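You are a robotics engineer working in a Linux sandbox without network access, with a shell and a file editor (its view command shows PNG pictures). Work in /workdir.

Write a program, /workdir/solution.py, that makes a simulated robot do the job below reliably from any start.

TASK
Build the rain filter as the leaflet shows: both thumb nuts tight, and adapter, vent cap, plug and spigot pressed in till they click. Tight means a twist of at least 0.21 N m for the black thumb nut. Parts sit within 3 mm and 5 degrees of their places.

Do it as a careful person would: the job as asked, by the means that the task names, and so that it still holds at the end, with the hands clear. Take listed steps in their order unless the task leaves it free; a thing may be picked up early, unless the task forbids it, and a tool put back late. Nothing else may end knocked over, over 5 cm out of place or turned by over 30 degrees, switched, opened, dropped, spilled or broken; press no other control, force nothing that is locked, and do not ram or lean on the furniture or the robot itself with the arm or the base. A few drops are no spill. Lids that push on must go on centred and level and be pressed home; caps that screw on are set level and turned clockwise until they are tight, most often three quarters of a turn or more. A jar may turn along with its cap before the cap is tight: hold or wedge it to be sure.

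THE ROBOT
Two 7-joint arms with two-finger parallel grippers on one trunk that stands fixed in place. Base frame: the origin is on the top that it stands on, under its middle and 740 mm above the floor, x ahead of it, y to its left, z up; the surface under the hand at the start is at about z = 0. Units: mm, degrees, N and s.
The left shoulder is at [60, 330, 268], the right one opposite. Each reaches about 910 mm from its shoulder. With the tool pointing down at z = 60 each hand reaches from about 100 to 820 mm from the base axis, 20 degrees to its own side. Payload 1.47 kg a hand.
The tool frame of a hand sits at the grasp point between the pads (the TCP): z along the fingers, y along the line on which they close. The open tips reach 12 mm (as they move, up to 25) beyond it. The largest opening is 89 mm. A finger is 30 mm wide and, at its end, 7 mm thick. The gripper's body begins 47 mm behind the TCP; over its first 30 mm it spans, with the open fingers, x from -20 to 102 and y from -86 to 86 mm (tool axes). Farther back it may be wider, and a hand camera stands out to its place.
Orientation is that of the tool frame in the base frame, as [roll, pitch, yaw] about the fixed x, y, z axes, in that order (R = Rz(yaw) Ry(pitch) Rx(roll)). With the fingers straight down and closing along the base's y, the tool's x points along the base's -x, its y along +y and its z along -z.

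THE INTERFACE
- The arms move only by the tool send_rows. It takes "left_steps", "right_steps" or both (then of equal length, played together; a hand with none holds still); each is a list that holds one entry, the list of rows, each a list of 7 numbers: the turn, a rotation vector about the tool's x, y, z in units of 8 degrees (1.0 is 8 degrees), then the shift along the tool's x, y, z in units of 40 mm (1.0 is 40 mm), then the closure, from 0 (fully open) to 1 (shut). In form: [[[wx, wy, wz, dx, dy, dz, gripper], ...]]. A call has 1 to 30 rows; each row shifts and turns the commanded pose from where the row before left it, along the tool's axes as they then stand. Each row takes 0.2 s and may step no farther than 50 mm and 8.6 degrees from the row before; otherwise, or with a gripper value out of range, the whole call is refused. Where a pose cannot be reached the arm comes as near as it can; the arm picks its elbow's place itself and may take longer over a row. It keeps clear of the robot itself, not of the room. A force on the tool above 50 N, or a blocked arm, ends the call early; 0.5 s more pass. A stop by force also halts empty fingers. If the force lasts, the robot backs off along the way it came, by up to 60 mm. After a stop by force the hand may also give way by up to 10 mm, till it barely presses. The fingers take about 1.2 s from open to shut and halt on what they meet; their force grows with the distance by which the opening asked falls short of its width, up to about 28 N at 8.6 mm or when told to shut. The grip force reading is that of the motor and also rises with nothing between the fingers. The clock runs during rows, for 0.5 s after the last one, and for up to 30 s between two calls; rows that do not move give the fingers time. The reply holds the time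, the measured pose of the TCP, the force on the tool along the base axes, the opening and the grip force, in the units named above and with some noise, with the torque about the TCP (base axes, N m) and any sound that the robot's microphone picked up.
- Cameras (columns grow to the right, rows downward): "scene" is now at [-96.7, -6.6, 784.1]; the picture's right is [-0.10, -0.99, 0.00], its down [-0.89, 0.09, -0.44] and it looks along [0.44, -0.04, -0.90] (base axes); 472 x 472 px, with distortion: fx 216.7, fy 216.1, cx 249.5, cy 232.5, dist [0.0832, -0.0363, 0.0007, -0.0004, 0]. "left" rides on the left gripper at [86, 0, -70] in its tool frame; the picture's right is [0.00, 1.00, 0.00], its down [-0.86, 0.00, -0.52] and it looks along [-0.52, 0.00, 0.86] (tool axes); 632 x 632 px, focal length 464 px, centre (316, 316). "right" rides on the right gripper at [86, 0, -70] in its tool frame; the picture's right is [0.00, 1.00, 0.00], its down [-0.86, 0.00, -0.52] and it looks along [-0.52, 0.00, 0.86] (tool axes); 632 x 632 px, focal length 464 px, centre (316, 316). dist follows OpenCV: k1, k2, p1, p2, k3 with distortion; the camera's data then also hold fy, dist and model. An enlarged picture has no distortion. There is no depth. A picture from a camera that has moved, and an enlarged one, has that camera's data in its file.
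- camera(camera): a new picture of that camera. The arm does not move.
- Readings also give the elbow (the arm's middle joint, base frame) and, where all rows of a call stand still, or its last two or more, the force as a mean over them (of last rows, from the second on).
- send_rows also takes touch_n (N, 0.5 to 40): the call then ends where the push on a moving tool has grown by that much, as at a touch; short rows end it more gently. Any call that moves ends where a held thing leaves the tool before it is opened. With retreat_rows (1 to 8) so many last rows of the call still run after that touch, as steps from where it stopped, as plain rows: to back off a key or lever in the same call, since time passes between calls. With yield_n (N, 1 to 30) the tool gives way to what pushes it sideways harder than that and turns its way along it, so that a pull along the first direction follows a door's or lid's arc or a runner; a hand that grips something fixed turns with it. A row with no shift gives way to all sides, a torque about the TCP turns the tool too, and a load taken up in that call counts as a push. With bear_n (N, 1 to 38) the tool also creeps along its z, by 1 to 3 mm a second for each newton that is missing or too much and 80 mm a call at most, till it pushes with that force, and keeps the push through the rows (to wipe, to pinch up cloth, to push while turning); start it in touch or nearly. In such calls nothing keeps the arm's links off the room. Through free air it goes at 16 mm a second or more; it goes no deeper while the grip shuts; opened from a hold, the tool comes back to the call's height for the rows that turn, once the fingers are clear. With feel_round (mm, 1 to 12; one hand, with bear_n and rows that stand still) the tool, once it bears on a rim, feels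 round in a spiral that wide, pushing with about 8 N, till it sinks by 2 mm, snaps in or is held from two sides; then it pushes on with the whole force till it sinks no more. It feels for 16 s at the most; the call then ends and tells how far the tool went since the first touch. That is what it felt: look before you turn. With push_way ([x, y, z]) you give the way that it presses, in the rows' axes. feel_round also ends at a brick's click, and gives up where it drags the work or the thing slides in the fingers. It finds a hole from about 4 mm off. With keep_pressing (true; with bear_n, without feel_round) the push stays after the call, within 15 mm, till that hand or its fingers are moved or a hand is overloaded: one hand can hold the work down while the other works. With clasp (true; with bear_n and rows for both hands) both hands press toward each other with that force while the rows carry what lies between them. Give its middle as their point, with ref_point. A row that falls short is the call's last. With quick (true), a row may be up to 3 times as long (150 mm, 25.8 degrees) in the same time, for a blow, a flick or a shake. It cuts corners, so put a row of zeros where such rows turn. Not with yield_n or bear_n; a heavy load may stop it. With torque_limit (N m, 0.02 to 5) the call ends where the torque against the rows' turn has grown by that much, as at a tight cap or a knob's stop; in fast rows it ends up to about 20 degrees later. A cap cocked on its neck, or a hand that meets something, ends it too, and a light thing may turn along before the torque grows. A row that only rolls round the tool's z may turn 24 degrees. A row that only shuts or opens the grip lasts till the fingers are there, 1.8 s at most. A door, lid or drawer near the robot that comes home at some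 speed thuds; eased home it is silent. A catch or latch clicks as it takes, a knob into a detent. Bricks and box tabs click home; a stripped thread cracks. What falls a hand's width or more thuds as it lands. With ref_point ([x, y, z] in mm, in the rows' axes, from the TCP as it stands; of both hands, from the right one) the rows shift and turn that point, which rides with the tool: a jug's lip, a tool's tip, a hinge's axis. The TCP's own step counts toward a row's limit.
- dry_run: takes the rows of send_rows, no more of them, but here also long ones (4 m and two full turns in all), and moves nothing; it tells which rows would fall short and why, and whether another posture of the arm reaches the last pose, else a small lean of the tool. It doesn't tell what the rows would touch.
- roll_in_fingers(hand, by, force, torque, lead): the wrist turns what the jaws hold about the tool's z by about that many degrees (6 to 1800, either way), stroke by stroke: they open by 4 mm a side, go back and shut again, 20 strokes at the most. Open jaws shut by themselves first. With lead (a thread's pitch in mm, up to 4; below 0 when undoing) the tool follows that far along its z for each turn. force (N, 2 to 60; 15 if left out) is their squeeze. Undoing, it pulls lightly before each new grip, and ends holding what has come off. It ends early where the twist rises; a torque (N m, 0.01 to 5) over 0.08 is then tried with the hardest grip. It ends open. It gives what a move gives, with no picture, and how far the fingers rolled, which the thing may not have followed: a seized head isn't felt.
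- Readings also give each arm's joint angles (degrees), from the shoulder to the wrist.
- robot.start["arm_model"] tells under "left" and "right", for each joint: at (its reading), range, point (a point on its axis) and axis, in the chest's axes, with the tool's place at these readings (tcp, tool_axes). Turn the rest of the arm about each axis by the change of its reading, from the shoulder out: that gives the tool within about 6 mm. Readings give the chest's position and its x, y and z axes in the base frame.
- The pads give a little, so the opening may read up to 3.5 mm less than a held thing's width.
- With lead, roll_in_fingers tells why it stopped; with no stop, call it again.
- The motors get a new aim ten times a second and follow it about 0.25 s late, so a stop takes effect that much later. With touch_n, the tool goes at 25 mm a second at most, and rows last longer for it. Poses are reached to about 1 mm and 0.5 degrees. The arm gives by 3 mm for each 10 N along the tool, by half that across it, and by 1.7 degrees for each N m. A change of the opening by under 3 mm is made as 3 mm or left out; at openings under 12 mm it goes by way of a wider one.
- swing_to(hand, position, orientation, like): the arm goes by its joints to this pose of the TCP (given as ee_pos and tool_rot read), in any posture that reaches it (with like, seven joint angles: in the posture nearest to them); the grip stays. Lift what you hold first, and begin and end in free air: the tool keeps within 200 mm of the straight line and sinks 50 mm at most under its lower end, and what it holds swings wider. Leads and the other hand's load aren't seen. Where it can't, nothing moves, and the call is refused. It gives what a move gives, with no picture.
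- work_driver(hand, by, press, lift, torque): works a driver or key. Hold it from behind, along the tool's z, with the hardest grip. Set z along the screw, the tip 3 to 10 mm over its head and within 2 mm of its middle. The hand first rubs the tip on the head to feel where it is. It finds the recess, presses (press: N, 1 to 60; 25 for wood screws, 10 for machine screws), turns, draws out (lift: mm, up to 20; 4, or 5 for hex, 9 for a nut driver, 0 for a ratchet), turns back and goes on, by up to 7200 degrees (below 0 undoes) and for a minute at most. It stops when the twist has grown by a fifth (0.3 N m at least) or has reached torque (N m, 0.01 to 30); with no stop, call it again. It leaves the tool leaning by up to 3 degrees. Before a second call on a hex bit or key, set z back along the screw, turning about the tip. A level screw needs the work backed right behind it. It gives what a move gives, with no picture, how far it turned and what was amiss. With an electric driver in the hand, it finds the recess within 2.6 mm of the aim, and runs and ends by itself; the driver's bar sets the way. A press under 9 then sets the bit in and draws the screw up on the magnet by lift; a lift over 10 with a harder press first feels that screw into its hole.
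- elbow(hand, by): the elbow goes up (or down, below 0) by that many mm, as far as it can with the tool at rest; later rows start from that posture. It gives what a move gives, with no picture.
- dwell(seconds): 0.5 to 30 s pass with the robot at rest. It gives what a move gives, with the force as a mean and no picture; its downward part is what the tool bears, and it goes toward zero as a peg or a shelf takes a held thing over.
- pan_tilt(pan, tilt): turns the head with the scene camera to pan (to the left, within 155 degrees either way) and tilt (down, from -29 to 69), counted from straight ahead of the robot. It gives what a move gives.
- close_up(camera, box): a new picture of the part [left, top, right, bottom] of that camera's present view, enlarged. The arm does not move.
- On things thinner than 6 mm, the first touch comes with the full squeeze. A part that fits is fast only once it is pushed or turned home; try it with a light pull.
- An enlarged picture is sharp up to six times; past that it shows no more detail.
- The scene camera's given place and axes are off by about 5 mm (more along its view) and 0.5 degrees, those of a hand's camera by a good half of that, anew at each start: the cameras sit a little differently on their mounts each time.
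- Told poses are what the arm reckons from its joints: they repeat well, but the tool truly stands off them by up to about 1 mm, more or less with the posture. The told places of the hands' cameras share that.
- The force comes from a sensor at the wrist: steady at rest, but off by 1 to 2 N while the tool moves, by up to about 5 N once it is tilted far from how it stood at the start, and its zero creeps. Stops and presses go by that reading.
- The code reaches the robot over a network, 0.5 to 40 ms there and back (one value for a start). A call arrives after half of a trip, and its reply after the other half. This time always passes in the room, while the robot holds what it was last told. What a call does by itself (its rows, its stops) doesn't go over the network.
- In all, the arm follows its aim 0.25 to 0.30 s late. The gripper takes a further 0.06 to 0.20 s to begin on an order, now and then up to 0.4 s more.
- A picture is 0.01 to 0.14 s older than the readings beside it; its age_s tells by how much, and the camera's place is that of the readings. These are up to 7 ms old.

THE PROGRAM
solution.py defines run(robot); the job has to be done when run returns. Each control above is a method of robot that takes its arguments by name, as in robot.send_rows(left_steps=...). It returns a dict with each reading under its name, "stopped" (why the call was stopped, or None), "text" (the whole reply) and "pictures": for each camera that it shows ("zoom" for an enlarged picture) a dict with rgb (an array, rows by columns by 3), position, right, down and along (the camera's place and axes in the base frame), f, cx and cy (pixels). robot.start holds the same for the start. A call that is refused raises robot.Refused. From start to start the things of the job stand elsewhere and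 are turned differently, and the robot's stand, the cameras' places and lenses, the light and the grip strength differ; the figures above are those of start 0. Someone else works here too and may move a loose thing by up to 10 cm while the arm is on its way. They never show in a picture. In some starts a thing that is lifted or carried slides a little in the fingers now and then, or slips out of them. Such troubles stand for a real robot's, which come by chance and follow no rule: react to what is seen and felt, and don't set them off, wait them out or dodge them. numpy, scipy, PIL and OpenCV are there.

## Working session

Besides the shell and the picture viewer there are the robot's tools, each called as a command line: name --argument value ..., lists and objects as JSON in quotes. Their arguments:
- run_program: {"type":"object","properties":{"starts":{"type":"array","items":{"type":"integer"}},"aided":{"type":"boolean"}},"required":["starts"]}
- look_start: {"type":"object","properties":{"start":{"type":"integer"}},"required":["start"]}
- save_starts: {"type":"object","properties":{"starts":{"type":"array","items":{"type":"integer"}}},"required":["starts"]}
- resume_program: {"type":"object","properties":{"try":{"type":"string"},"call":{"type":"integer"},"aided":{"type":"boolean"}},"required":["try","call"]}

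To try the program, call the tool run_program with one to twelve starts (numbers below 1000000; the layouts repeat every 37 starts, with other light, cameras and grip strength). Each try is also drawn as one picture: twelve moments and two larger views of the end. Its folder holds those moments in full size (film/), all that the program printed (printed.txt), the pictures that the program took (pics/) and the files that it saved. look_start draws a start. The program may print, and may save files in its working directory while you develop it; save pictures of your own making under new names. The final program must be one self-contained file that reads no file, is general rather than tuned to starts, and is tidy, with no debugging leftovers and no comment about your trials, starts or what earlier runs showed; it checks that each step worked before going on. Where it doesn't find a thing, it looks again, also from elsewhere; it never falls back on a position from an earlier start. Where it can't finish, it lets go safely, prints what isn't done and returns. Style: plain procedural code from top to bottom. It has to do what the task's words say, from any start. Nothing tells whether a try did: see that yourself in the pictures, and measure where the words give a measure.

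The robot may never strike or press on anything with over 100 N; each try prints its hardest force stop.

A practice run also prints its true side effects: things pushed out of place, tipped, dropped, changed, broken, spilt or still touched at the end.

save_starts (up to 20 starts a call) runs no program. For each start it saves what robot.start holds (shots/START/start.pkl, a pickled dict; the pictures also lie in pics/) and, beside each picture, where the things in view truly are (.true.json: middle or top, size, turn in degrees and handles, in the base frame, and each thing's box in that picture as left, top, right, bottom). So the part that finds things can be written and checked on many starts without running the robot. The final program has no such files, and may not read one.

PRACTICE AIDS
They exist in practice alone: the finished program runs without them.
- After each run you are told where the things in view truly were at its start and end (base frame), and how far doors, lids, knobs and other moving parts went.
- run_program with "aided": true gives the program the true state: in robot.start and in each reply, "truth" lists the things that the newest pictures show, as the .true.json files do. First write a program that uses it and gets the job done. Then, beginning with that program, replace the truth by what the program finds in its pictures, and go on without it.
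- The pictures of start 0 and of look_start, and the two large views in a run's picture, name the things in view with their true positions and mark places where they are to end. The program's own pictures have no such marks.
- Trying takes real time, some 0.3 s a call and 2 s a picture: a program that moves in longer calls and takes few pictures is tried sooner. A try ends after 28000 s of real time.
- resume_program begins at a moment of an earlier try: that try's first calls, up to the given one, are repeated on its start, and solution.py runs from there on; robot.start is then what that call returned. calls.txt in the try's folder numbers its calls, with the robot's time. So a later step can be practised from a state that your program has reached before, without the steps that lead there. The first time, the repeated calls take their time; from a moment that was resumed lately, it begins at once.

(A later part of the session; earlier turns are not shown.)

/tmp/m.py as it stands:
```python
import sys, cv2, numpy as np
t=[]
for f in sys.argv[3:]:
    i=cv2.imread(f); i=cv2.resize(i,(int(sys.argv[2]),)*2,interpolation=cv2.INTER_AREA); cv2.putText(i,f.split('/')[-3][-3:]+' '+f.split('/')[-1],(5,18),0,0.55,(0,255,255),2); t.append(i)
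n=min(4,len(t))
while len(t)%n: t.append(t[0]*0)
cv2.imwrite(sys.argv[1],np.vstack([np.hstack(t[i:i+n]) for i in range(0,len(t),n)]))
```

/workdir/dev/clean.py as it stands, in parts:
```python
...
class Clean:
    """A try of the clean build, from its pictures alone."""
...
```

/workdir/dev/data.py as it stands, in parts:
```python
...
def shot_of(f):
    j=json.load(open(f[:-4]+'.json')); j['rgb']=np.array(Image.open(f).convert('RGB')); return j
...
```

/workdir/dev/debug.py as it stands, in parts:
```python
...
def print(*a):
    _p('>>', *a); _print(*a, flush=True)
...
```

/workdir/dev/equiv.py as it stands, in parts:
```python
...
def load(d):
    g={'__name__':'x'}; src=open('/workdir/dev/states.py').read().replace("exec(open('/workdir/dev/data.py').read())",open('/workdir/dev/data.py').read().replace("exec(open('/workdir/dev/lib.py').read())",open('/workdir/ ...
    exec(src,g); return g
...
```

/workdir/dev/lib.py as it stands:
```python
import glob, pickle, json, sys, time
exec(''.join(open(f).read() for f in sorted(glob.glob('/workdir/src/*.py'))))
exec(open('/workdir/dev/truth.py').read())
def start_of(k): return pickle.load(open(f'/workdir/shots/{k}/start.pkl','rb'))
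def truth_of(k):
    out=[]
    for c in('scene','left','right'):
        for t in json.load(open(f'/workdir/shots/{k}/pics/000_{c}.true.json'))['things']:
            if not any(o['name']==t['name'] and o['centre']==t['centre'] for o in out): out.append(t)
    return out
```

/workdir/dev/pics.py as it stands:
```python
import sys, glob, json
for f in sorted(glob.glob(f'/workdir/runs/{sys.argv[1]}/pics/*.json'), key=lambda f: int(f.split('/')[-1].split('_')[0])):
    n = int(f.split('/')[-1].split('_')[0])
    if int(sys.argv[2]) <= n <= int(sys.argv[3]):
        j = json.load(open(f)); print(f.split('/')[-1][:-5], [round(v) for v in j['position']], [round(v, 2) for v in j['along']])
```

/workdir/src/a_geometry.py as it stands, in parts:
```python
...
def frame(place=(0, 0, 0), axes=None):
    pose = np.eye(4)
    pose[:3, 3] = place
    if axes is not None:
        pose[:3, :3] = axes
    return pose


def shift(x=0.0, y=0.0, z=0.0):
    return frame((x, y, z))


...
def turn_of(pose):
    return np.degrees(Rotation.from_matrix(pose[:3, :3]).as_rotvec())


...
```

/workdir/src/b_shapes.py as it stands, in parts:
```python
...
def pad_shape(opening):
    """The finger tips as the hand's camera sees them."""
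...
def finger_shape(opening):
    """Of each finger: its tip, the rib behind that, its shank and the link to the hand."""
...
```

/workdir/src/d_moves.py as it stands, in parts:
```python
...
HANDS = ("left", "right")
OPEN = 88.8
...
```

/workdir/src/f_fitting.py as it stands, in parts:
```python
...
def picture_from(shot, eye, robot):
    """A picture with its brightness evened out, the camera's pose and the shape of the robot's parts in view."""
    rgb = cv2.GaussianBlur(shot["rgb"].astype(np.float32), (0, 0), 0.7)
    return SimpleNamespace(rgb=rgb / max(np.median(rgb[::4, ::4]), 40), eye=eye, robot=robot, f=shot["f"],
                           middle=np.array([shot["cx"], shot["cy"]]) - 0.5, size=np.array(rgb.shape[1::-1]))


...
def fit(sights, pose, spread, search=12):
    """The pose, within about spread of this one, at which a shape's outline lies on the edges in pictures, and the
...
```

View /workdir/runs/054_start252/film.png

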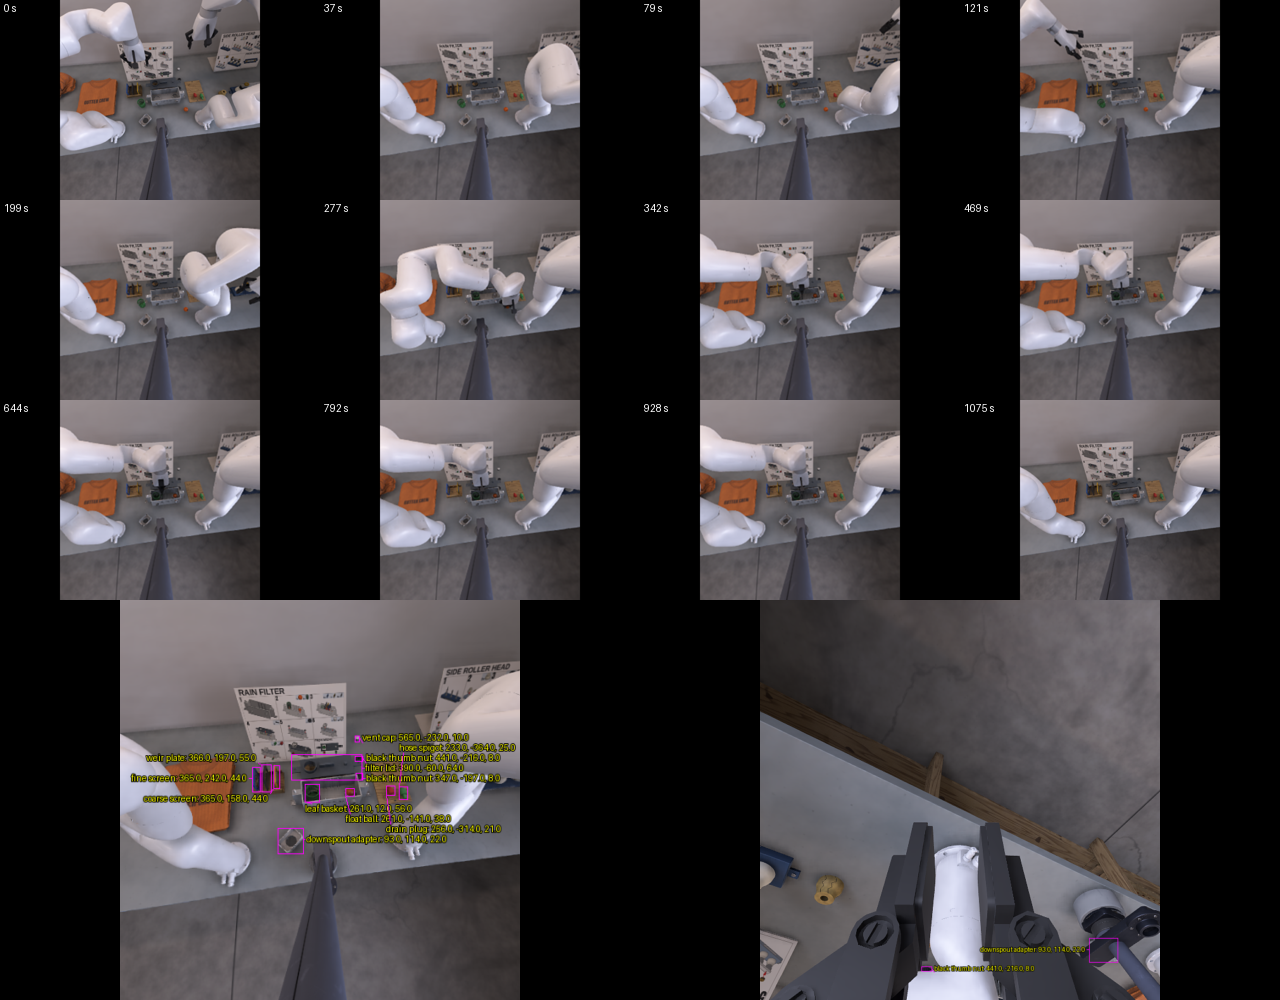

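```bash
cd /workdir; P=runs/054_start252/pics; python3 /tmp/m.py /tmp/s.png 560 $P/220_left.png $P/228_left.png $P/232_left.png $P/235_left.png $P/214_left.png $P/171_right.png; python3 dev/pics.py 054_start252 0 60;  python3 dev/pics.py 054_start252 260 900
```

```text
000_left [295, 89, 374] [0.52, -0.0, -0.86]
000_scene [-97, -9, 784] [0.43, -0.06, -0.9]
000_right [324, -273, 442] [0.52, -0.0, -0.86]
010_right [330, -449, 560] [-0.0, 0.17, -0.99]
012_right [330, -449, 560] [-0.0, 0.17, -0.99]
014_right [330, -449, 560] [-0.0, 0.17, -0.99]
017_right [330, -449, 560] [-0.0, 0.17, -0.99]
021_right [329, -150, 559] [-0.12, -0.12, -0.98]
023_right [329, -150, 559] [-0.12, -0.12, -0.98]
025_right [329, -150, 559] [-0.12, -0.12, -0.98]
028_right [329, -150, 559] [-0.12, -0.12, -0.98]
039_left [330, 451, 559] [-0.12, 0.12, -0.98]
041_left [330, 451, 559] [-0.12, 0.12, -0.98]
043_left [330, 451, 559] [-0.12, 0.12, -0.98]
046_left [330, 451, 559] [-0.12, 0.12, -0.98]
050_left [328, 149, 567] [0.0, 0.17, -0.98]
060_right [429, -450, 560] [-0.12, -0.12, -0.99]
267_left [178, -32, 269] [0.51, 0.0, -0.86]
269_left [175, -32, 251] [0.51, -0.01, -0.86]
303_left [347, -33, 269] [-0.51, 0.0, -0.86]
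305_left [348, -32, 251] [-0.51, -0.0, -0.86]
337_left [177, -32, 269] [0.51, -0.01, -0.86]
340_left [175, -32, 253] [0.51, -0.0, -0.86]
372_left [449, 199, 214] [-0.52, 0.01, -0.86]
376_left [449, 199, 191] [-0.52, 0.01, -0.86]
389_left [479, 199, 196] [-0.68, 0.0, -0.73]
394_left [472, 200, 162] [-0.68, 0.0, -0.73]
397_left [466, 199, 137] [-0.68, 0.01, -0.73]
405_left [362, -33, 249] [-0.68, 0.0, -0.73]
407_left [361, -32, 231] [-0.69, 0.0, -0.73]
446_left [159, -32, 249] [0.69, -0.0, -0.73]
448_left [159, -32, 231] [0.68, -0.0, -0.73]
487_left [363, -34, 249] [-0.69, 0.01, -0.73]
489_left [360, -33, 231] [-0.69, 0.0, -0.73]
521_left [157, -33, 248] [0.69, -0.01, -0.72]
525_left [158, -32, 230] [0.69, -0.01, -0.72]
558_left [467, 199, 192] [-0.69, 0.01, -0.73]
561_left [467, 198, 168] [-0.69, 0.01, -0.72]
578_left [419, 200, 232] [-0.33, -0.0, -0.94]
580_left [426, 200, 198] [-0.33, -0.0, -0.94]
583_left [431, 200, 173] [-0.33, 0.01, -0.94]
587_left [326, -32, 286] [-0.33, 0.0, -0.94]
590_left [324, -33, 268] [-0.32, 0.0, -0.95]
625_left [194, -33, 286] [0.32, 0.0, -0.95]
627_left [195, -33, 268] [0.31, -0.01, -0.95]
671_left [324, -33, 287] [-0.31, 0.0, -0.95]
676_left [322, -34, 269] [-0.31, 0.0, -0.95]
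716_left [195, -33, 287] [0.31, -0.0, -0.95]
718_left [196, -33, 269] [0.31, -0.0, -0.95]
754_left [428, 199, 230] [-0.31, 0.0, -0.95]
756_left [429, 199, 207] [-0.31, 0.01, -0.95]
768_left [505, 199, 167] [-0.83, 0.0, -0.56]
770_left [489, 200, 135] [-0.83, 0.0, -0.56]
777_left [479, 200, 112] [-0.83, 0.0, -0.55]
783_left [373, 201, 337] [0.0, -0.18, -0.98]
787_left [202, 202, 292] [0.64, -0.0, -0.77]
791_left [492, 318, 292] [-0.45, -0.46, -0.77]
794_left [490, 79, 292] [-0.46, 0.46, -0.76]
806_right [223, 200, 165] [0.83, -0.0, -0.56]
810_right [239, 199, 132] [0.83, -0.0, -0.55]
818_right [249, 199, 110] [0.83, 0.0, -0.55]
822_right [376, -33, 223] [-0.83, 0.0, -0.56]
825_right [483, 198, 175] [-0.85, 0.01, -0.52]
828_right [483, 198, 154] [-0.85, 0.0, -0.53]
```

View /tmp/s.png

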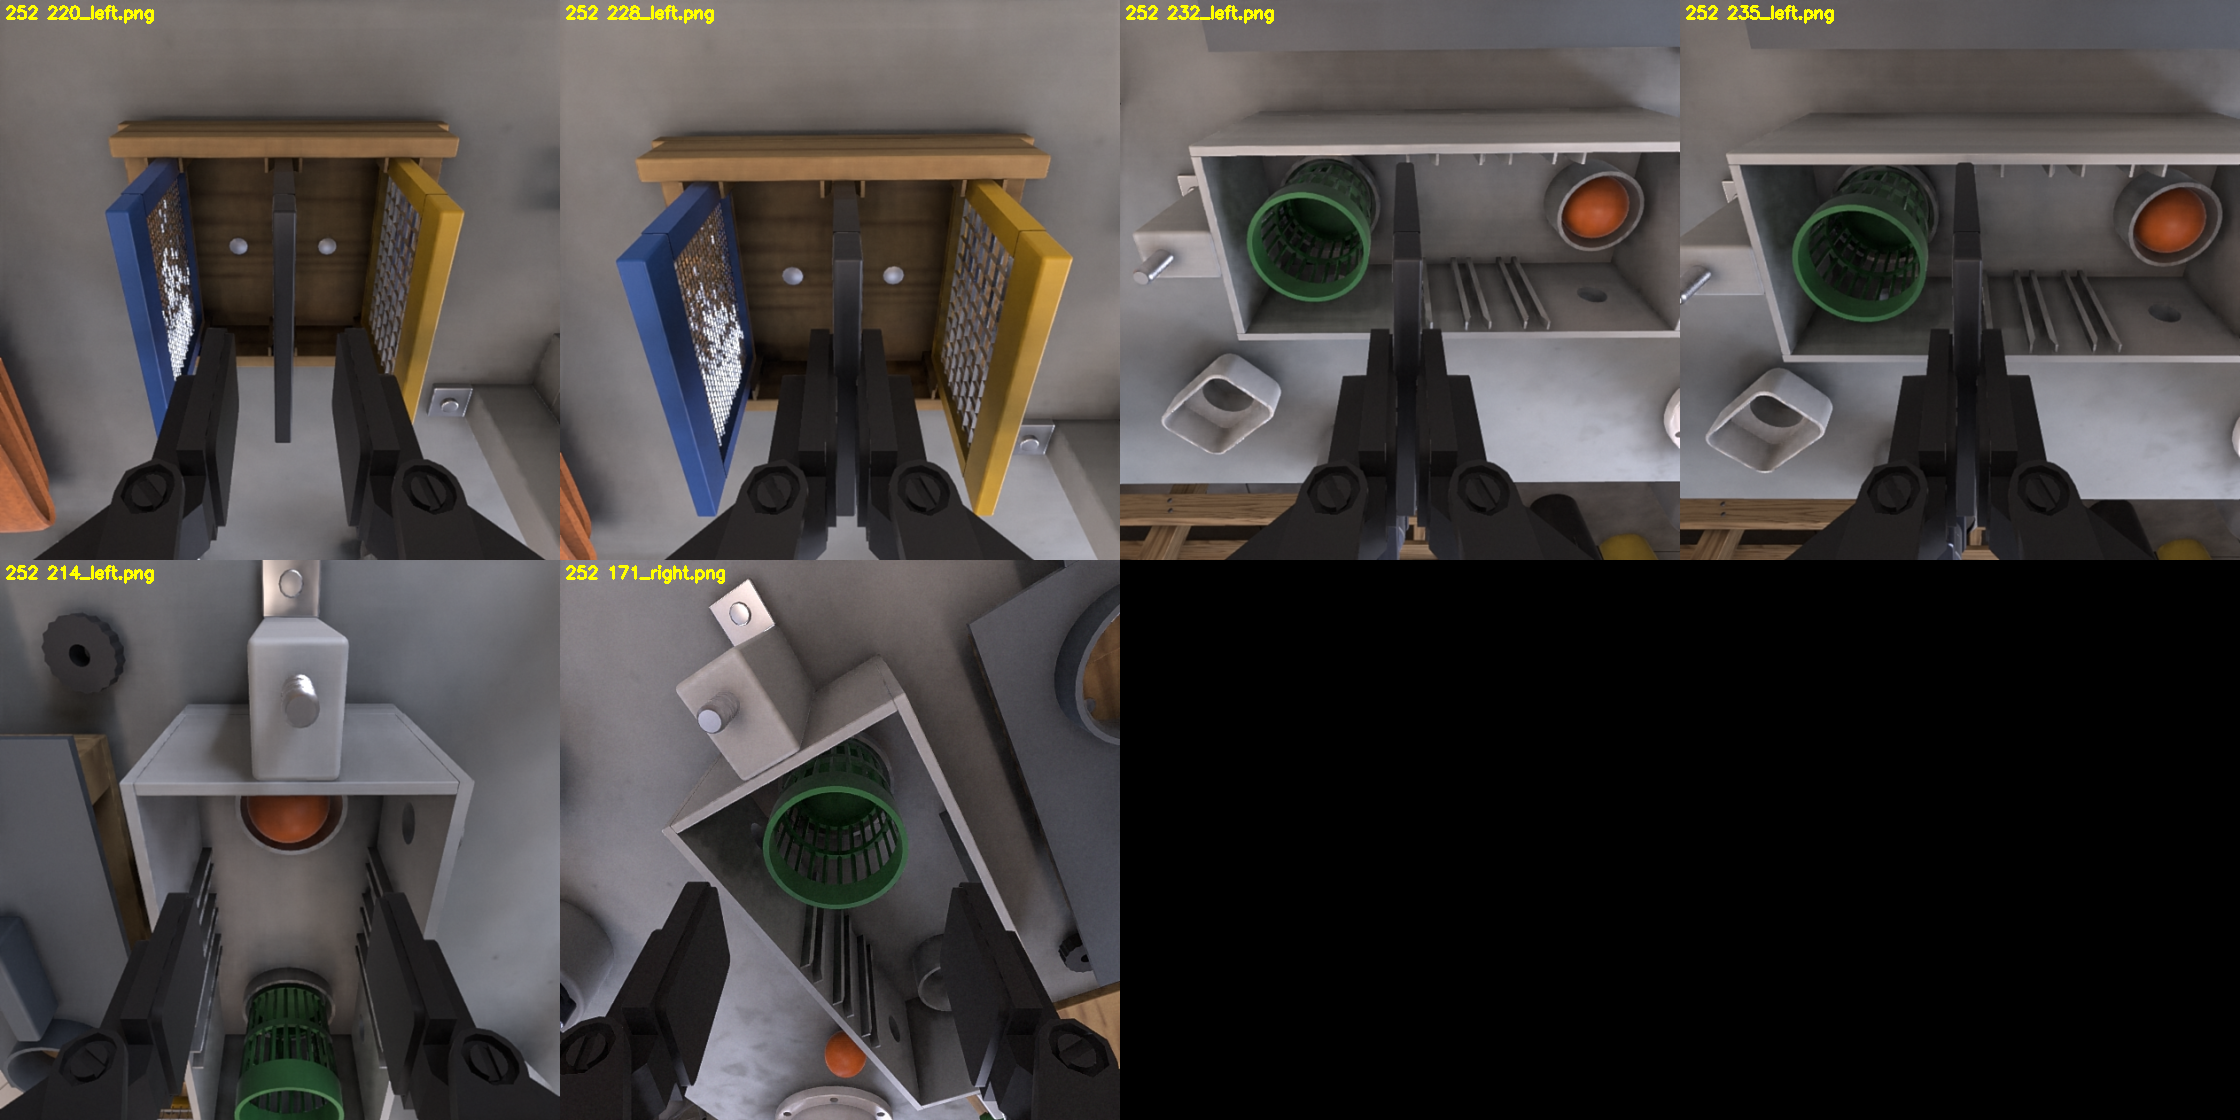

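save_starts --starts '[252,255]'

```text
shots/252: start.pkl, pics/000_scene.true.json, pics/000_right.true.json, pics/000_left.true.json
shots/255: start.pkl, pics/000_scene.true.json, pics/000_right.true.json, pics/000_left.true.json
```

```bash
cd /workdir; cat dev/data.py | head -40; cat > /tmp/a.py <<'E'
exec(open('/workdir/dev/clean.py').read())
C=Clean('054_start252'); job=C.job
for hand,sets in (('right',[(10,12,14),(21,23,25),(60,62,64),(71,73,75),(126,129,131)]),('left',[(39,41,43)])):
  for ns in sets:
    told=C.told[hand]
    sights = [(picture_from(shot_of(C.files[n]), told, []), pad_shape(w), finger_shape(w)[1::4]) for n, w in zip(ns, (15, 50, OPEN))]
    rough = fit(sights, frame(), (3, 3, 4, 0.3, 0.3, 0.3), 36)[0]
    fits = [fit(sights, shift(*rough[:2, 3], along), (2, 2, 2, 0.3, 0.3, 0.3), 16) for along in range(-15, 16, 3)]
    pose, share = max(fits, key=lambda found: found[1])
    print(hand,ns,'rough',rough[:3,3],'best',pose[:3,3],turn_of(pose),round(share,2), np.round([f[1] for f in fits],2).tolist())
E
OMP_NUM_THREADS=1 python3 /tmp/a.py; P=runs/054_start252/pics; python3 /tmp/m.py /tmp/s.png 560 $P/010_right.png $P/012_right.png $P/014_right.png $P/021_right.png $P/023_right.png $P/025_right.png $P/050_left.png $P/046_left.png
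```

```text
exec(open('/workdir/dev/lib.py').read())
from PIL import Image
import os
def read_log(run):
    out=[]
    with open(f'/workdir/runs/{run}/log.pkl','rb') as f:
        while True:
            try: out.append(pickle.load(f))
            except EOFError: return out
def shot_of(f):
    j=json.load(open(f[:-4]+'.json')); j['rgb']=np.array(Image.open(f).convert('RGB')); return j
def pose_of(r,h): return frame(r[h+'_ee_pos'],Rotation.from_euler('xyz',r[h+'_tool_rot'],degrees=True).as_matrix())
NOM=frame((86,0,-70),turn(y=-31)[:3,:3]@turn(z=90)[:3,:3])
def load_run(run):
    log=read_log(run); fs=sorted(f for f in glob.glob(f'/workdir/runs/{run}/pics/*.png') if not os.path.basename(f).startswith('000'))
    st=log[0][3]; told={h:inverse(pose_of(st,h))@camera_pose(json.load(open(f'/workdir/runs/{run}/pics/000_{h}.json'))) for h in HANDS}
    shots=[];now=st;T={}
    for n,name,a,r in log:
        for t in r.get('truth',[]): T.setdefault((t['name'],tuple(np.round(np.array(t['centre'])/8))if 'nut' in t['name'] else 0),t)
        if name=='camera':
            f=fs[len(shots)]; h=a['camera']; s=shot_of(f); s.update(file=f,hand=h,opening=now[h+'_grip_width'],tool=pose_of(now,h),ctool=camera_pose(s)@inverse(NOM),truth=r.get('truth'),n=n,now=now); shots.append(s)
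        elif 'time_s' in r and 'left_ee_pos' in r: now=r
    return SimpleNamespace(start=st,told=told,shots=shots,things=list(T.values()),log=log,run=run)
def pic_of(s,mount):
    p=picture_from(s,s['tool'],mount,s['opening']); p.shot=s; return p
def draw(p,shapes,hiders=[],step=2,k=1,gam=0.7,crop=None):
    im=cv2.resize((255*(p.shot['rgb']/255.)**gam).astype(np.uint8),None,fx=k,fy=k,interpolation=cv2.INTER_CUBIC)
    for i,sh in enumerate(shapes):
        P,t=visible_outline(p,sh,hiders)
        for u,v in (project(p,P)+0.5)*k-0.5: cv2.circle(im,(int(round(u)),int(round(v))),1 if k>2 else 0,[(255,0,255),(0,255,255),(255,255,0)][i%3],-1)
    return im
def save(ims,cols,f='/workdir/v/a.png',sz=None):
    if sz: ims=[cv2.resize(i,(sz,sz),interpolation=cv2.INTER_AREA if i.shape[0]>sz else cv2.INTER_CUBIC) for i in ims]
    ims=ims+[ims[0]*0]*(-len(ims)%cols)
    Image.fromarray(np.vstack([np.hstack(ims[i:i+cols]) for i in range(0,len(ims),cols)])).save(f)
SURVEYS=[f'014_start{k}' for k in(3,7,14,16,19,25,27,29,31,34,4,13)]
def fingers_of(p): return placed(finger_shape(p.opening),p.tool)
def pic_of(s,mount,arms=None):
    rob=[]
    if arms:
right (10, 12, 14) rough [ 8.  -1.4 -1.5] best [ 8.  -1.4 -1.5] [-0.  -0.   0.2] 0.59 [0.33, 0.35, 0.38, 0.39, 0.59, 0.58, 0.58, 0.35, 0.33, 0.32, 0.3]
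right (21, 23, 25) rough [-2.9 -1.5 -2.3] best [-3.7 -1.4 -2.4] [-0. -0.  0.] 0.22 [0.16, 0.16, 0.15, 0.15, 0.22, 0.22, 0.2, 0.2, 0.18, 0.16, 0.16]
right (60, 62, 64) rough [ 7.9 -1.4 -1.4] best [ 7.9 -1.4 -1.4] [-0.1 -0.   0.1] 0.52 [0.28, 0.3, 0.32, 0.52, 0.52, 0.52, 0.52, 0.29, 0.26, 0.25, 0.23]
right (71, 73, 75) rough [ 1.4 -1.4 -1.9] best [ 1.  -1.3 -2. ] [ 0.  -0.  -0.1] 0.24 [0.17, 0.18, 0.18, 0.16, 0.24, 0.24, 0.18, 0.16, 0.19, 0.17, 0.17]
right (126, 129, 131) rough [ 8.  -1.4 -1.5] best [ 8.  -1.4 -1.5] [-0.  -0.   0.2] 0.56 [0.29, 0.32, 0.33, 0.56, 0.56, 0.55, 0.55, 0.3, 0.27, 0.26, 0.24]
left (39, 41, 43) rough [ 3.1  1.5 -6. ] best [ 3.2  1.5 -6. ] [-0. -0.  0.] 0.48 [0.29, 0.29, 0.48, 0.48, 0.48, 0.28, 0.26, 0.24, 0.23, 0.22, 0.19]
```

View /tmp/s.png

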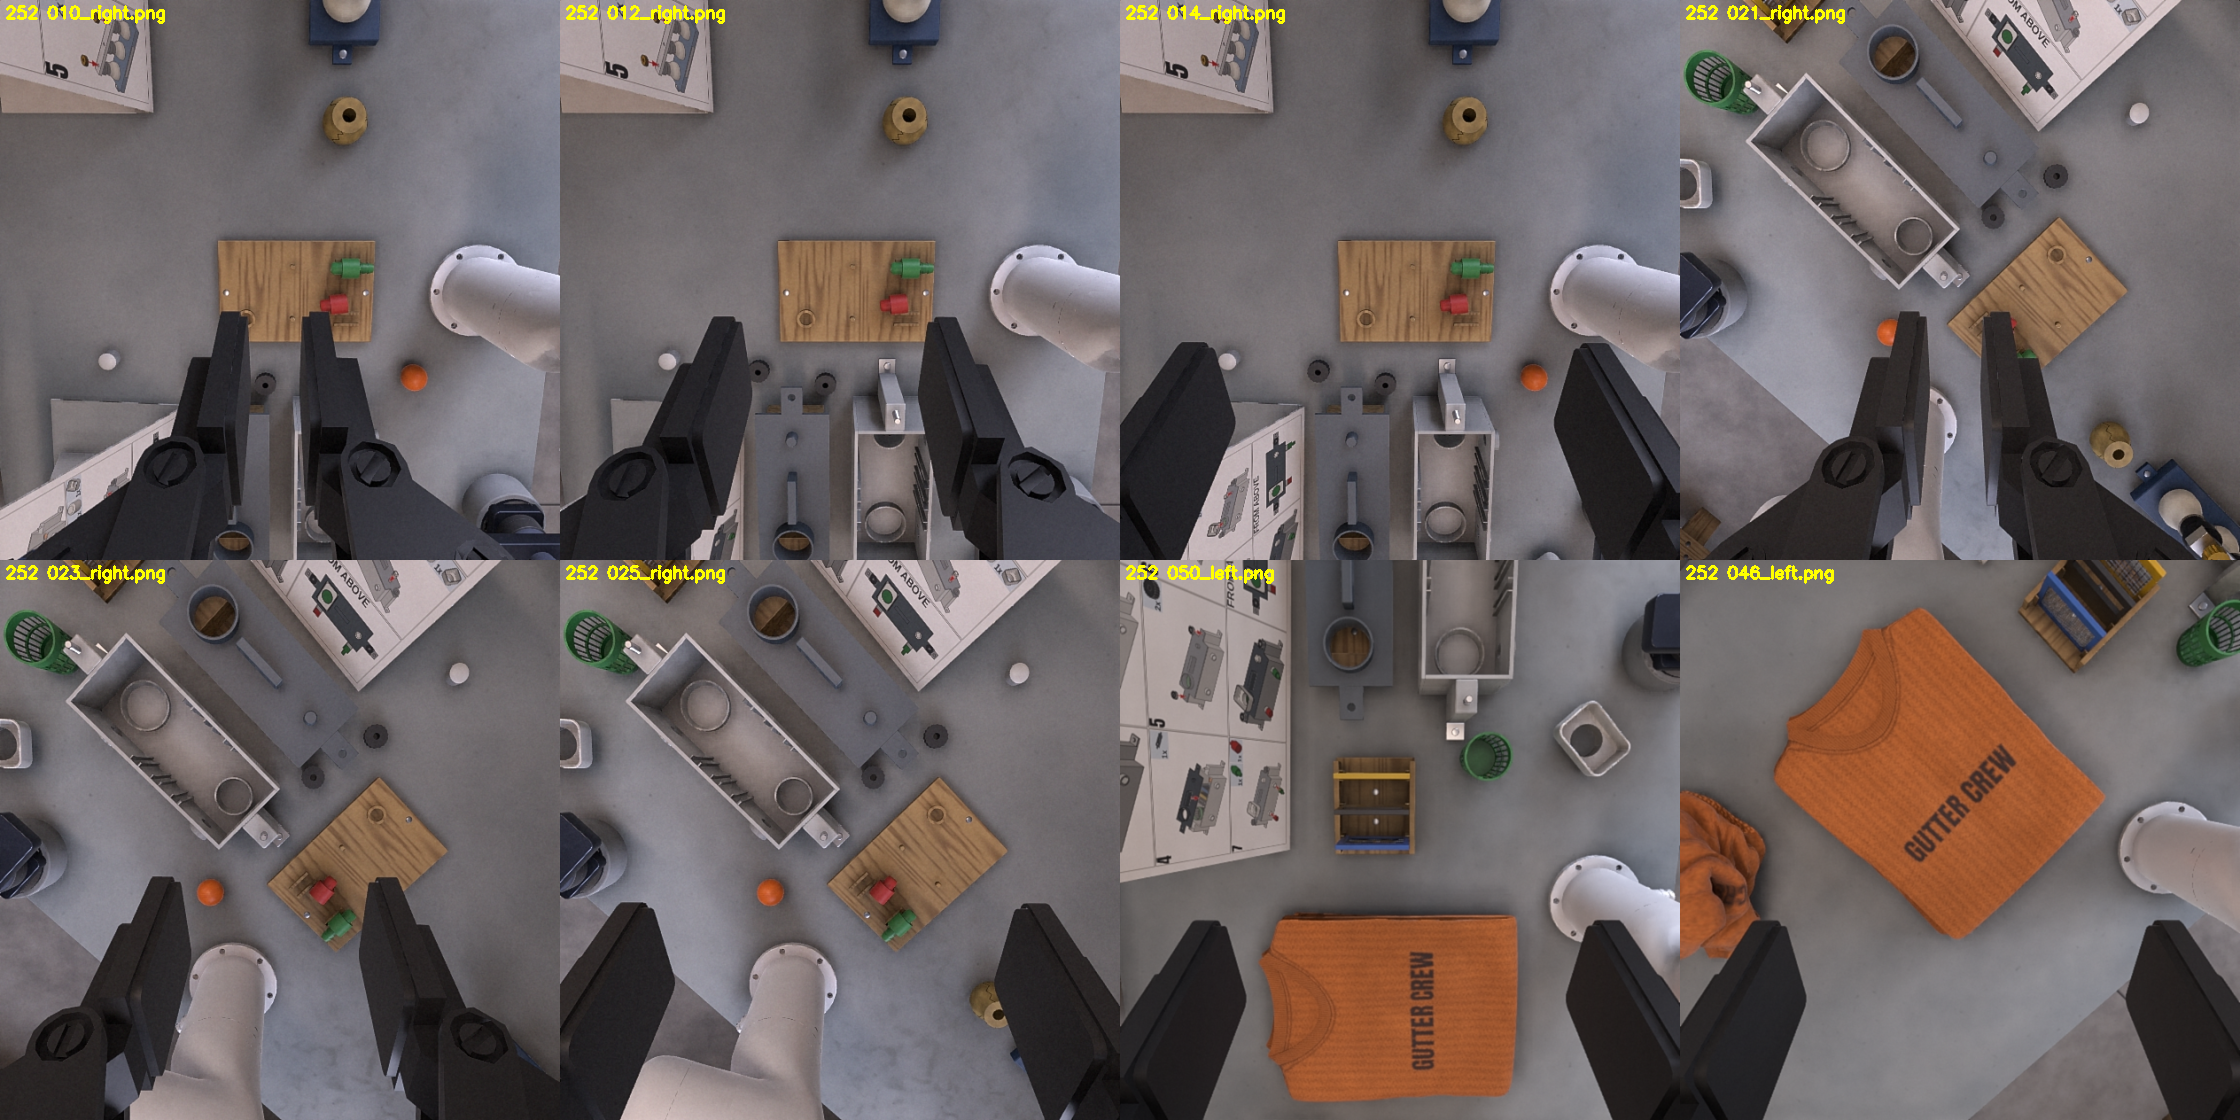

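```bash
cd /workdir; python3 dev/pics.py 054_start255 560 900 | head -40; tail -3 runs/054_start255/calls.txt
```

```text
566_right [384, -20, 142] [-0.66, 0.0, -0.75]
569_right [377, -20, 107] [-0.65, 0.01, -0.76]
577_right [374, -21, 82] [-0.66, 0.0, -0.75]
585_right [156, -245, 329] [0.0, 0.17, -0.98]
591_right [-79, -245, 235] [0.7, 0.18, -0.69]
596_right [267, -126, 286] [-0.46, -0.45, -0.77]
599_right [272, -361, 285] [-0.34, 0.51, -0.79]
603_right [181, -350, 330] [0.13, 0.12, -0.98]
607_right [60, -467, 284] [0.47, 0.22, -0.85]
611_right [293, -230, 286] [-0.34, -0.51, -0.79]
614_right [298, -462, 285] [-0.46, 0.46, -0.76]
617_right [178, -350, 329] [0.13, 0.13, -0.98]
621_right [58, -466, 284] [0.47, 0.22, -0.85]
626_right [291, -230, 286] [-0.34, -0.51, -0.79]
629_right [296, -462, 286] [-0.46, 0.46, -0.76]
632_right [179, -350, 330] [0.13, 0.12, -0.98]
636_right [58, -466, 285] [0.47, 0.22, -0.86]
641_right [290, -230, 286] [-0.34, -0.51, -0.79]
644_right [296, -462, 285] [-0.46, 0.46, -0.76]
647_right [176, -360, 330] [0.13, 0.12, -0.98]
651_right [56, -476, 284] [0.47, 0.22, -0.86]
655_right [288, -241, 287] [-0.34, -0.51, -0.79]
659_right [294, -472, 285] [-0.46, 0.46, -0.76]
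662_right [178, -369, 330] [0.13, 0.12, -0.98]
665_right [61, -487, 284] [0.51, 0.33, -0.79]
669_right [291, -250, 287] [-0.34, -0.51, -0.79]
672_right [295, -482, 285] [-0.45, 0.46, -0.76]
675_right [177, -360, 330] [0.13, 0.12, -0.98]
680_right [55, -477, 284] [0.47, 0.22, -0.85]
684_right [288, -241, 286] [-0.34, -0.51, -0.79]
687_right [293, -473, 285] [-0.46, 0.46, -0.76]
690_right [179, -350, 330] [0.12, 0.12, -0.98]
694_right [59, -466, 284] [0.47, 0.22, -0.86]
698_right [291, -230, 287] [-0.34, -0.51, -0.79]
701_right [296, -461, 285] [-0.45, 0.46, -0.76]
705_right [176, -360, 330] [0.12, 0.13, -0.98]
709_right [55, -477, 284] [0.47, 0.22, -0.85]
713_right [287, -241, 287] [-0.34, -0.51, -0.79]
716_right [293, -472, 285] [-0.46, 0.46, -0.76]
719_right [179, -350, 330] [0.12, 0.12, -0.98]
719 1355.6 s swing_to
720 1357.2 s swing_to
721 1358.8 s swing_to
```

View /workdir/runs/054_start255/film.png

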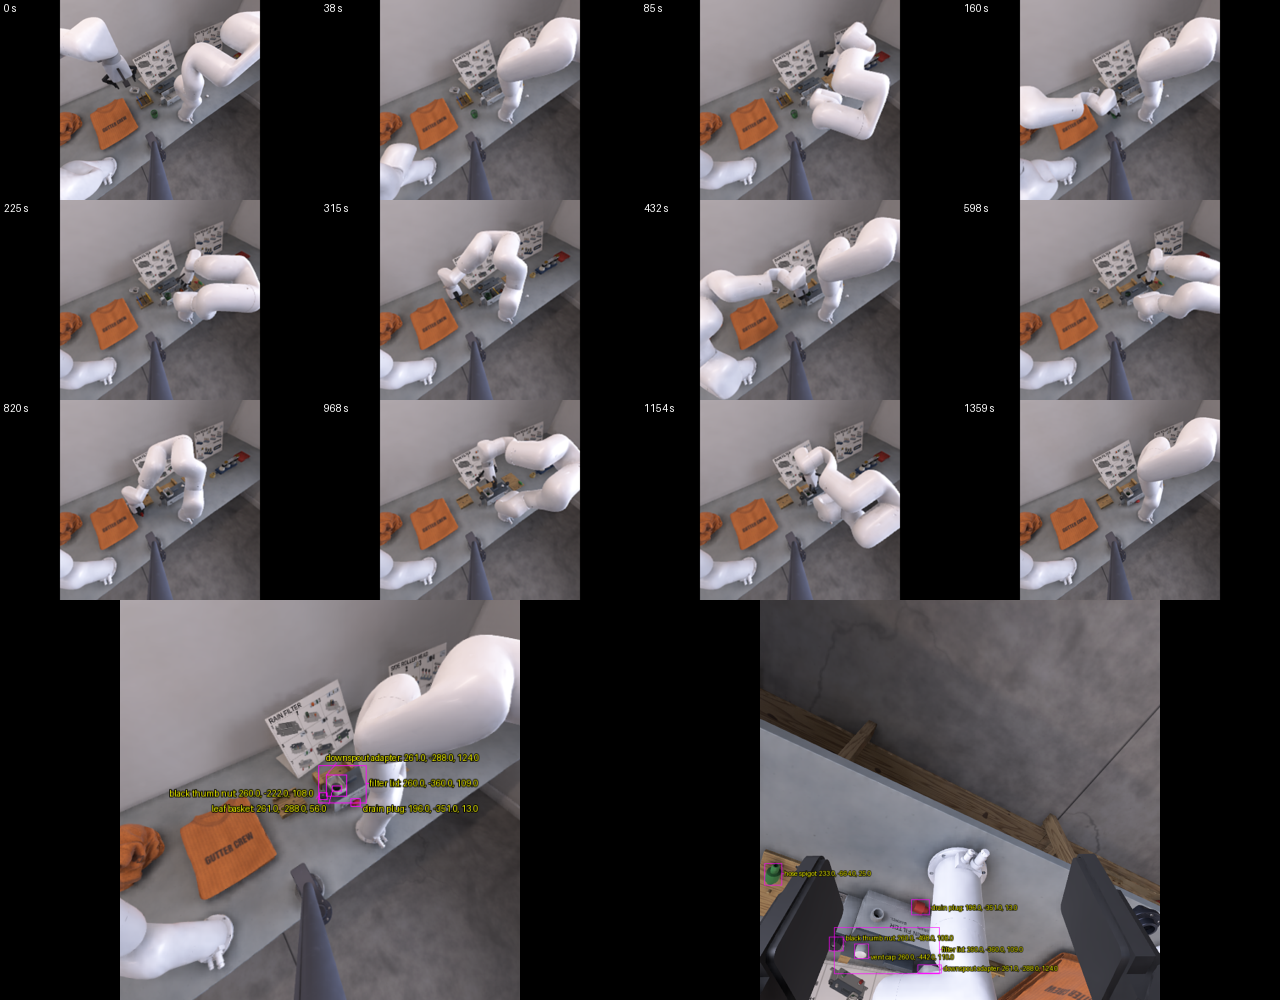

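```bash
cd /workdir; cat > /tmp/cal.py <<'E'
exec(open('/workdir/dev/data.py').read())
import sys, time
np.set_printoptions(precision=1,suppress=True,linewidth=170)
runs=sorted(glob.glob('/workdir/runs/05[04]_*'))[int(sys.argv[1])::2]
for run in runs:
  files={int(os.path.basename(f).split('_')[0]): f for f in glob.glob(run+'/pics/*.png') if not os.path.basename(f).startswith('000_')}
  for hand in HANDS:
    told=frame((86,0,-70),np.transpose([[0,1,0],[-0.857,0,-0.515],[-0.515,0,0.857]]))
    j=json.load(open(run+f'/pics/000_{hand}.json'))
    ns=sorted(n for n,f in files.items() if hand in f)
    sets=[ns[:3]]+([(21,23,25),(71,73,75)] if run.endswith('252') and hand=='right' else [])
    for s in sets:
      for d in ((0,0,0),):
        sights=[(picture_from(shot_of(files[n]), told, []), pad_shape(w), finger_shape(w)[1::4]) for n,w in zip(s,(15,50,OPEN))]
        t=time.time()
        out=[]
        for starts in ([(0,0)],[(0,0),(7,0),(-7,0),(0,7),(0,-7)]):
            roughs=[fit(sights, shift(*xy), (3,3,4,0.3,0.3,0.3), 36)[0] for xy in starts]
            fits=[fit(sights, shift(*r[:2,3],along), (2,2,2,0.3,0.3,0.3),16) for r in roughs for along in range(-15,16,3)]
            pose,share=max(fits,key=lambda f:f[1]); out.append((pose[:3,3],round(share,2)))
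        print(run[-12:],hand,s[0],*out[0],*out[1],'DIFF' if np.abs(out[0][0]-out[1][0]).max()>0.4 else '',round(time.time()-t,1),flush=True)
E
export OMP_NUM_THREADS=1; (timeout 200 python3 /tmp/cal.py 0 > /tmp/cal0.txt 2>&1 &) ; timeout 200 python3 /tmp/cal.py 1 > /tmp/cal1.txt 2>&1; sleep 5; cat /tmp/cal0.txt /tmp/cal1.txt; cat dev/lib.py | head -20; cat dev/states.py
```

```text
050_start233 left 28 [ 3.   0.3 -1.5] 0.55 [ 3.   0.3 -1.5] 0.55  4.8
050_start233 right 7 [-3.8 -0.4  1.8] 0.58 [-3.8 -0.4  1.9] 0.58  4.3
050_start235 left 32 [ 1.4  0.7 -2.4] 0.35 [ 1.4  0.7 -2.4] 0.35  4.5
050_start235 right 11 [-1.6  1.2 -1.7] 0.62 [-1.6  1.2 -1.7] 0.62  4.6
050_start237 left 31 [ 2.8 -1.4  1.3] 0.56 [ 2.8 -1.4  1.3] 0.57  5.3
050_start237 right 11 [ 4.  -0.9 -3.2] 0.58 [ 4.  -0.9 -3.1] 0.58  5.0
050_start239 left 31 [ 1.8  0.7 -3.5] 0.55 [ 1.8  0.7 -3.5] 0.55  5.3
050_start239 right 10 [ 1.2 -0.3  2.2] 0.62 [ 1.2 -0.3  2.2] 0.62  5.1
050_start241 left 28 [-4.2 -0.5  6.2] 0.52 [-4.2 -0.5  6.2] 0.52  5.4
050_start241 right 9 [-0.4 -2.9 -2.7] 0.49 [-0.4 -2.9 -2.6] 0.49  5.2
050_start243 left 27 [-0.4  1.6  0.4] 0.5 [-0.4  1.6  0.4] 0.5  5.4
050_start243 right 7 [2.1 0.5 0.9] 0.58 [2.1 0.5 0.9] 0.59  5.1
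054_start245 left 31 [ 1.5 -1.3 -2.4] 0.51 [ 1.5 -1.3 -2.4] 0.51  5.7
054_start245 right 10 [-0.2  0.9  3.1] 0.52 [-0.2  0.9  3.1] 0.52  5.2
054_start247 left 30 [1.2 0.  0.8] 0.51 [1.2 0.  0.8] 0.51  5.2
054_start247 right 10 [ 1.5  0.4 -0.1] 0.31 [ 1.5  0.4 -0.1] 0.31  5.1
054_start249 left 31 [-1.6  1.9  2.1] 0.61 [-1.6  1.9  2.1] 0.61  5.4
054_start249 right 10 [-0.6 -0.  -1.6] 0.55 [-0.6 -0.  -1.6] 0.55  5.3
054_start251 left 32 [-1.1  1.  -1.9] 0.56 [-1.1  1.  -1.9] 0.56  5.4
054_start251 right 11 [1.4 1.2 1.1] 0.53 [1.4 1.2 1.1] 0.53  5.1
054_start253 left 32 [ 1.4 -1.3 -0.2] 0.57 [ 1.5 -1.3 -0.2] 0.57  5.7
054_start253 right 11 [ 0.3 -0.9  2. ] 0.61 [ 0.3 -0.9  2. ] 0.61  5.0
054_start255 left 31 [ 3.8 -1.4  1.8] 0.5 [ 3.8 -1.4  1.8] 0.5  5.3
054_start255 right 10 [ 0.2 -3.2 -0.9] 0.44 [ 0.1 -3.2 -0.8] 0.44  5.1
050_start234 left 31 [1.7 0.5 0.9] 0.53 [1.7 0.5 0.9] 0.53  4.8
050_start234 right 10 [-0.8  2.7 -0.4] 0.56 [-0.8  2.7 -0.4] 0.56  4.3
050_start236 left 31 [-0.3  3.6 -1.1] 0.56 [-0.3  3.6 -1.1] 0.56  4.4
050_start236 right 10 [ 1.8 -1.  -7.4] 0.46 [ 1.8 -1.  -7.4] 0.46  4.6
050_start238 left 28 [0.9 1.3 2. ] 0.59 [0.9 1.3 2. ] 0.59  4.9
050_start238 right 7 [ 0.1 -0.7 -1.9] 0.62 [ 0.1 -0.7 -1.9] 0.62  5.0
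050_start240 left 28 [-1.3 -0.2 -1.4] 0.55 [-1.3 -0.2 -1.4] 0.55  5.1
050_start240 right 9 [1.3 3.7 0.2] 0.56 [1.3 3.7 0.2] 0.56  5.1
050_start242 left 29 [-3.4 -0.5  5.6] 0.51 [-3.5 -0.5  5.6] 0.51  5.2
050_start242 right 10 [-1.9  2.5  2.4] 0.57 [-1.9  2.5  2.4] 0.57  5.4
050_start244 left 31 [ 0.7  2.9 -3.3] 0.52 [ 0.7  2.9 -3.3] 0.52  5.2
050_start244 right 10 [-3.3 -4.2  4.8] 0.58 [-3.3 -4.2  4.8] 0.58  5.1
054_start246 left 28 [-0.8 -1.2 -0.6] 0.55 [-0.8 -1.2 -0.6] 0.56  5.1
054_start246 right 9 [-2.9 -2.1  0.3] 0.63 [-2.9 -2.1  0.3] 0.63  5.2
054_start248 left 30 [-0.8 -1.3 -2. ] 0.45 [-0.8 -1.3 -1.9] 0.45  5.2
054_start248 right 9 [-1.5  3.1 -2. ] 0.61 [-1.5  3.1 -2. ] 0.62  5.1
054_start250 left 31 [ 2.5 -0.2 -2.6] 0.51 [ 2.5 -0.2 -2.6] 0.51  5.4
054_start250 right 10 [-2.8 -0.7  1.9] 0.6 [-2.8 -0.7  1.9] 0.6  5.2
054_start252 left 39 [ 2.7  1.6 -4.9] 0.48 [ 2.7  1.6 -4.9] 0.48  5.2
054_start252 right 10 [ 6.2 -1.4 -2.5] 0.57 [ 6.2 -1.4 -2.5] 0.58  5.2
054_start252 right 21 [ 6.7 -1.5 -3.1] 0.51 [ 6.7 -1.5 -3.1] 0.51  5.5
054_start252 right 71 [ 6.6 -1.4 -2.9] 0.54 [ 6.6 -1.4 -2.9] 0.55  5.4
054_start254 left 31 [-0.2  2.  -0.6] 0.51 [-0.2  2.  -0.6] 0.51  5.2
054_start254 right 10 [ 0.2 -1.2 -3.2] 0.36 [ 0.2 -1.2 -3.2] 0.36  5.0
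054_start256 left 28 [2.5 1.5 2.6] 0.61 [2.5 1.5 2.6] 0.61  5.1
054_start256 right 7 [-1.2 -1.  -1.1] 0.6 [-1.2 -1.  -1.1] 0.6  4.8
import glob, pickle, json, sys, time
exec(''.join(open(f).read() for f in sorted(glob.glob('/workdir/src/*.py'))))
exec(open('/workdir/dev/truth.py').read())
def start_of(k): return pickle.load(open(f'/workdir/shots/{k}/start.pkl','rb'))
def truth_of(k):
    out=[]
    for c in('scene','left','right'):
        for t in json.load(open(f'/workdir/shots/{k}/pics/000_{c}.true.json'))['things']:
            if not any(o['name']==t['name'] and o['centre']==t['centre'] for o in out): out.append(t)
    return out
exec(open('/workdir/dev/data.py').read())
np.set_printoptions(precision=1,suppress=True,linewidth=170)
def read_states(run):
    out={}
    with open(f'/workdir/runs/{run}/states.pkl','rb') as f:
        while True:
            try: n,tag,d=pickle.load(f)
            except EOFError: return out
            d.setdefault('trails',{'left':[],'right':[]})
            if 'neighbours' in d['places']: d['places'].setdefault('verge',d['places']['neighbours'])
            out[(n+1) if tag=='look' else (n,tag)]=SimpleNamespace(**d)
class Run:
    def __init__(s,run):
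        s.run=run; s.states=read_states(run); s.log=read_log(run)
        fs=sorted(f for f in glob.glob(f'/workdir/runs/{run}/pics/*.png') if not os.path.basename(f).startswith('000_')); fs.sort(key=lambda f:int(os.path.basename(f).split('_')[0]))
        s.files=dict(zip([n for n,name,a,r in s.log if name=='camera'],fs)); s.truth={n:r.get('truth',[]) for n,name,a,r in s.log}
    def at(s,n):
        job=s.states[n]; job.clicked=False; shot=shot_of(s.files[n])
        job.robot=SimpleNamespace(camera=lambda camera:{'pictures':{camera:shot}},truth=s.truth[n])
        p=look(job); p.shot=shot; return job,p
def true_of(job,name,near=None):
    c=[t for t in job.robot.truth if TRUE.get(t['name'])==(name if name not in NUTS else 'first nut')]
    return min(c,key=lambda t:np.linalg.norm(np.array(t['centre'])-(0 if near is None else near))) if c else None
def now_at(R,n):
    return [r for k,name,a,r in R.log if k<=n and 'left_ee_pos' in r and name!='camera'][-1]
def job_at(R,n):
    key=max((k for k in R.states if (k if isinstance(k,int) else k[0])<=n),key=lambda k:k if isinstance(k,int) else k[0]+0.5)
    job=R.states[key]; job.now=now_at(R,n); return job
```

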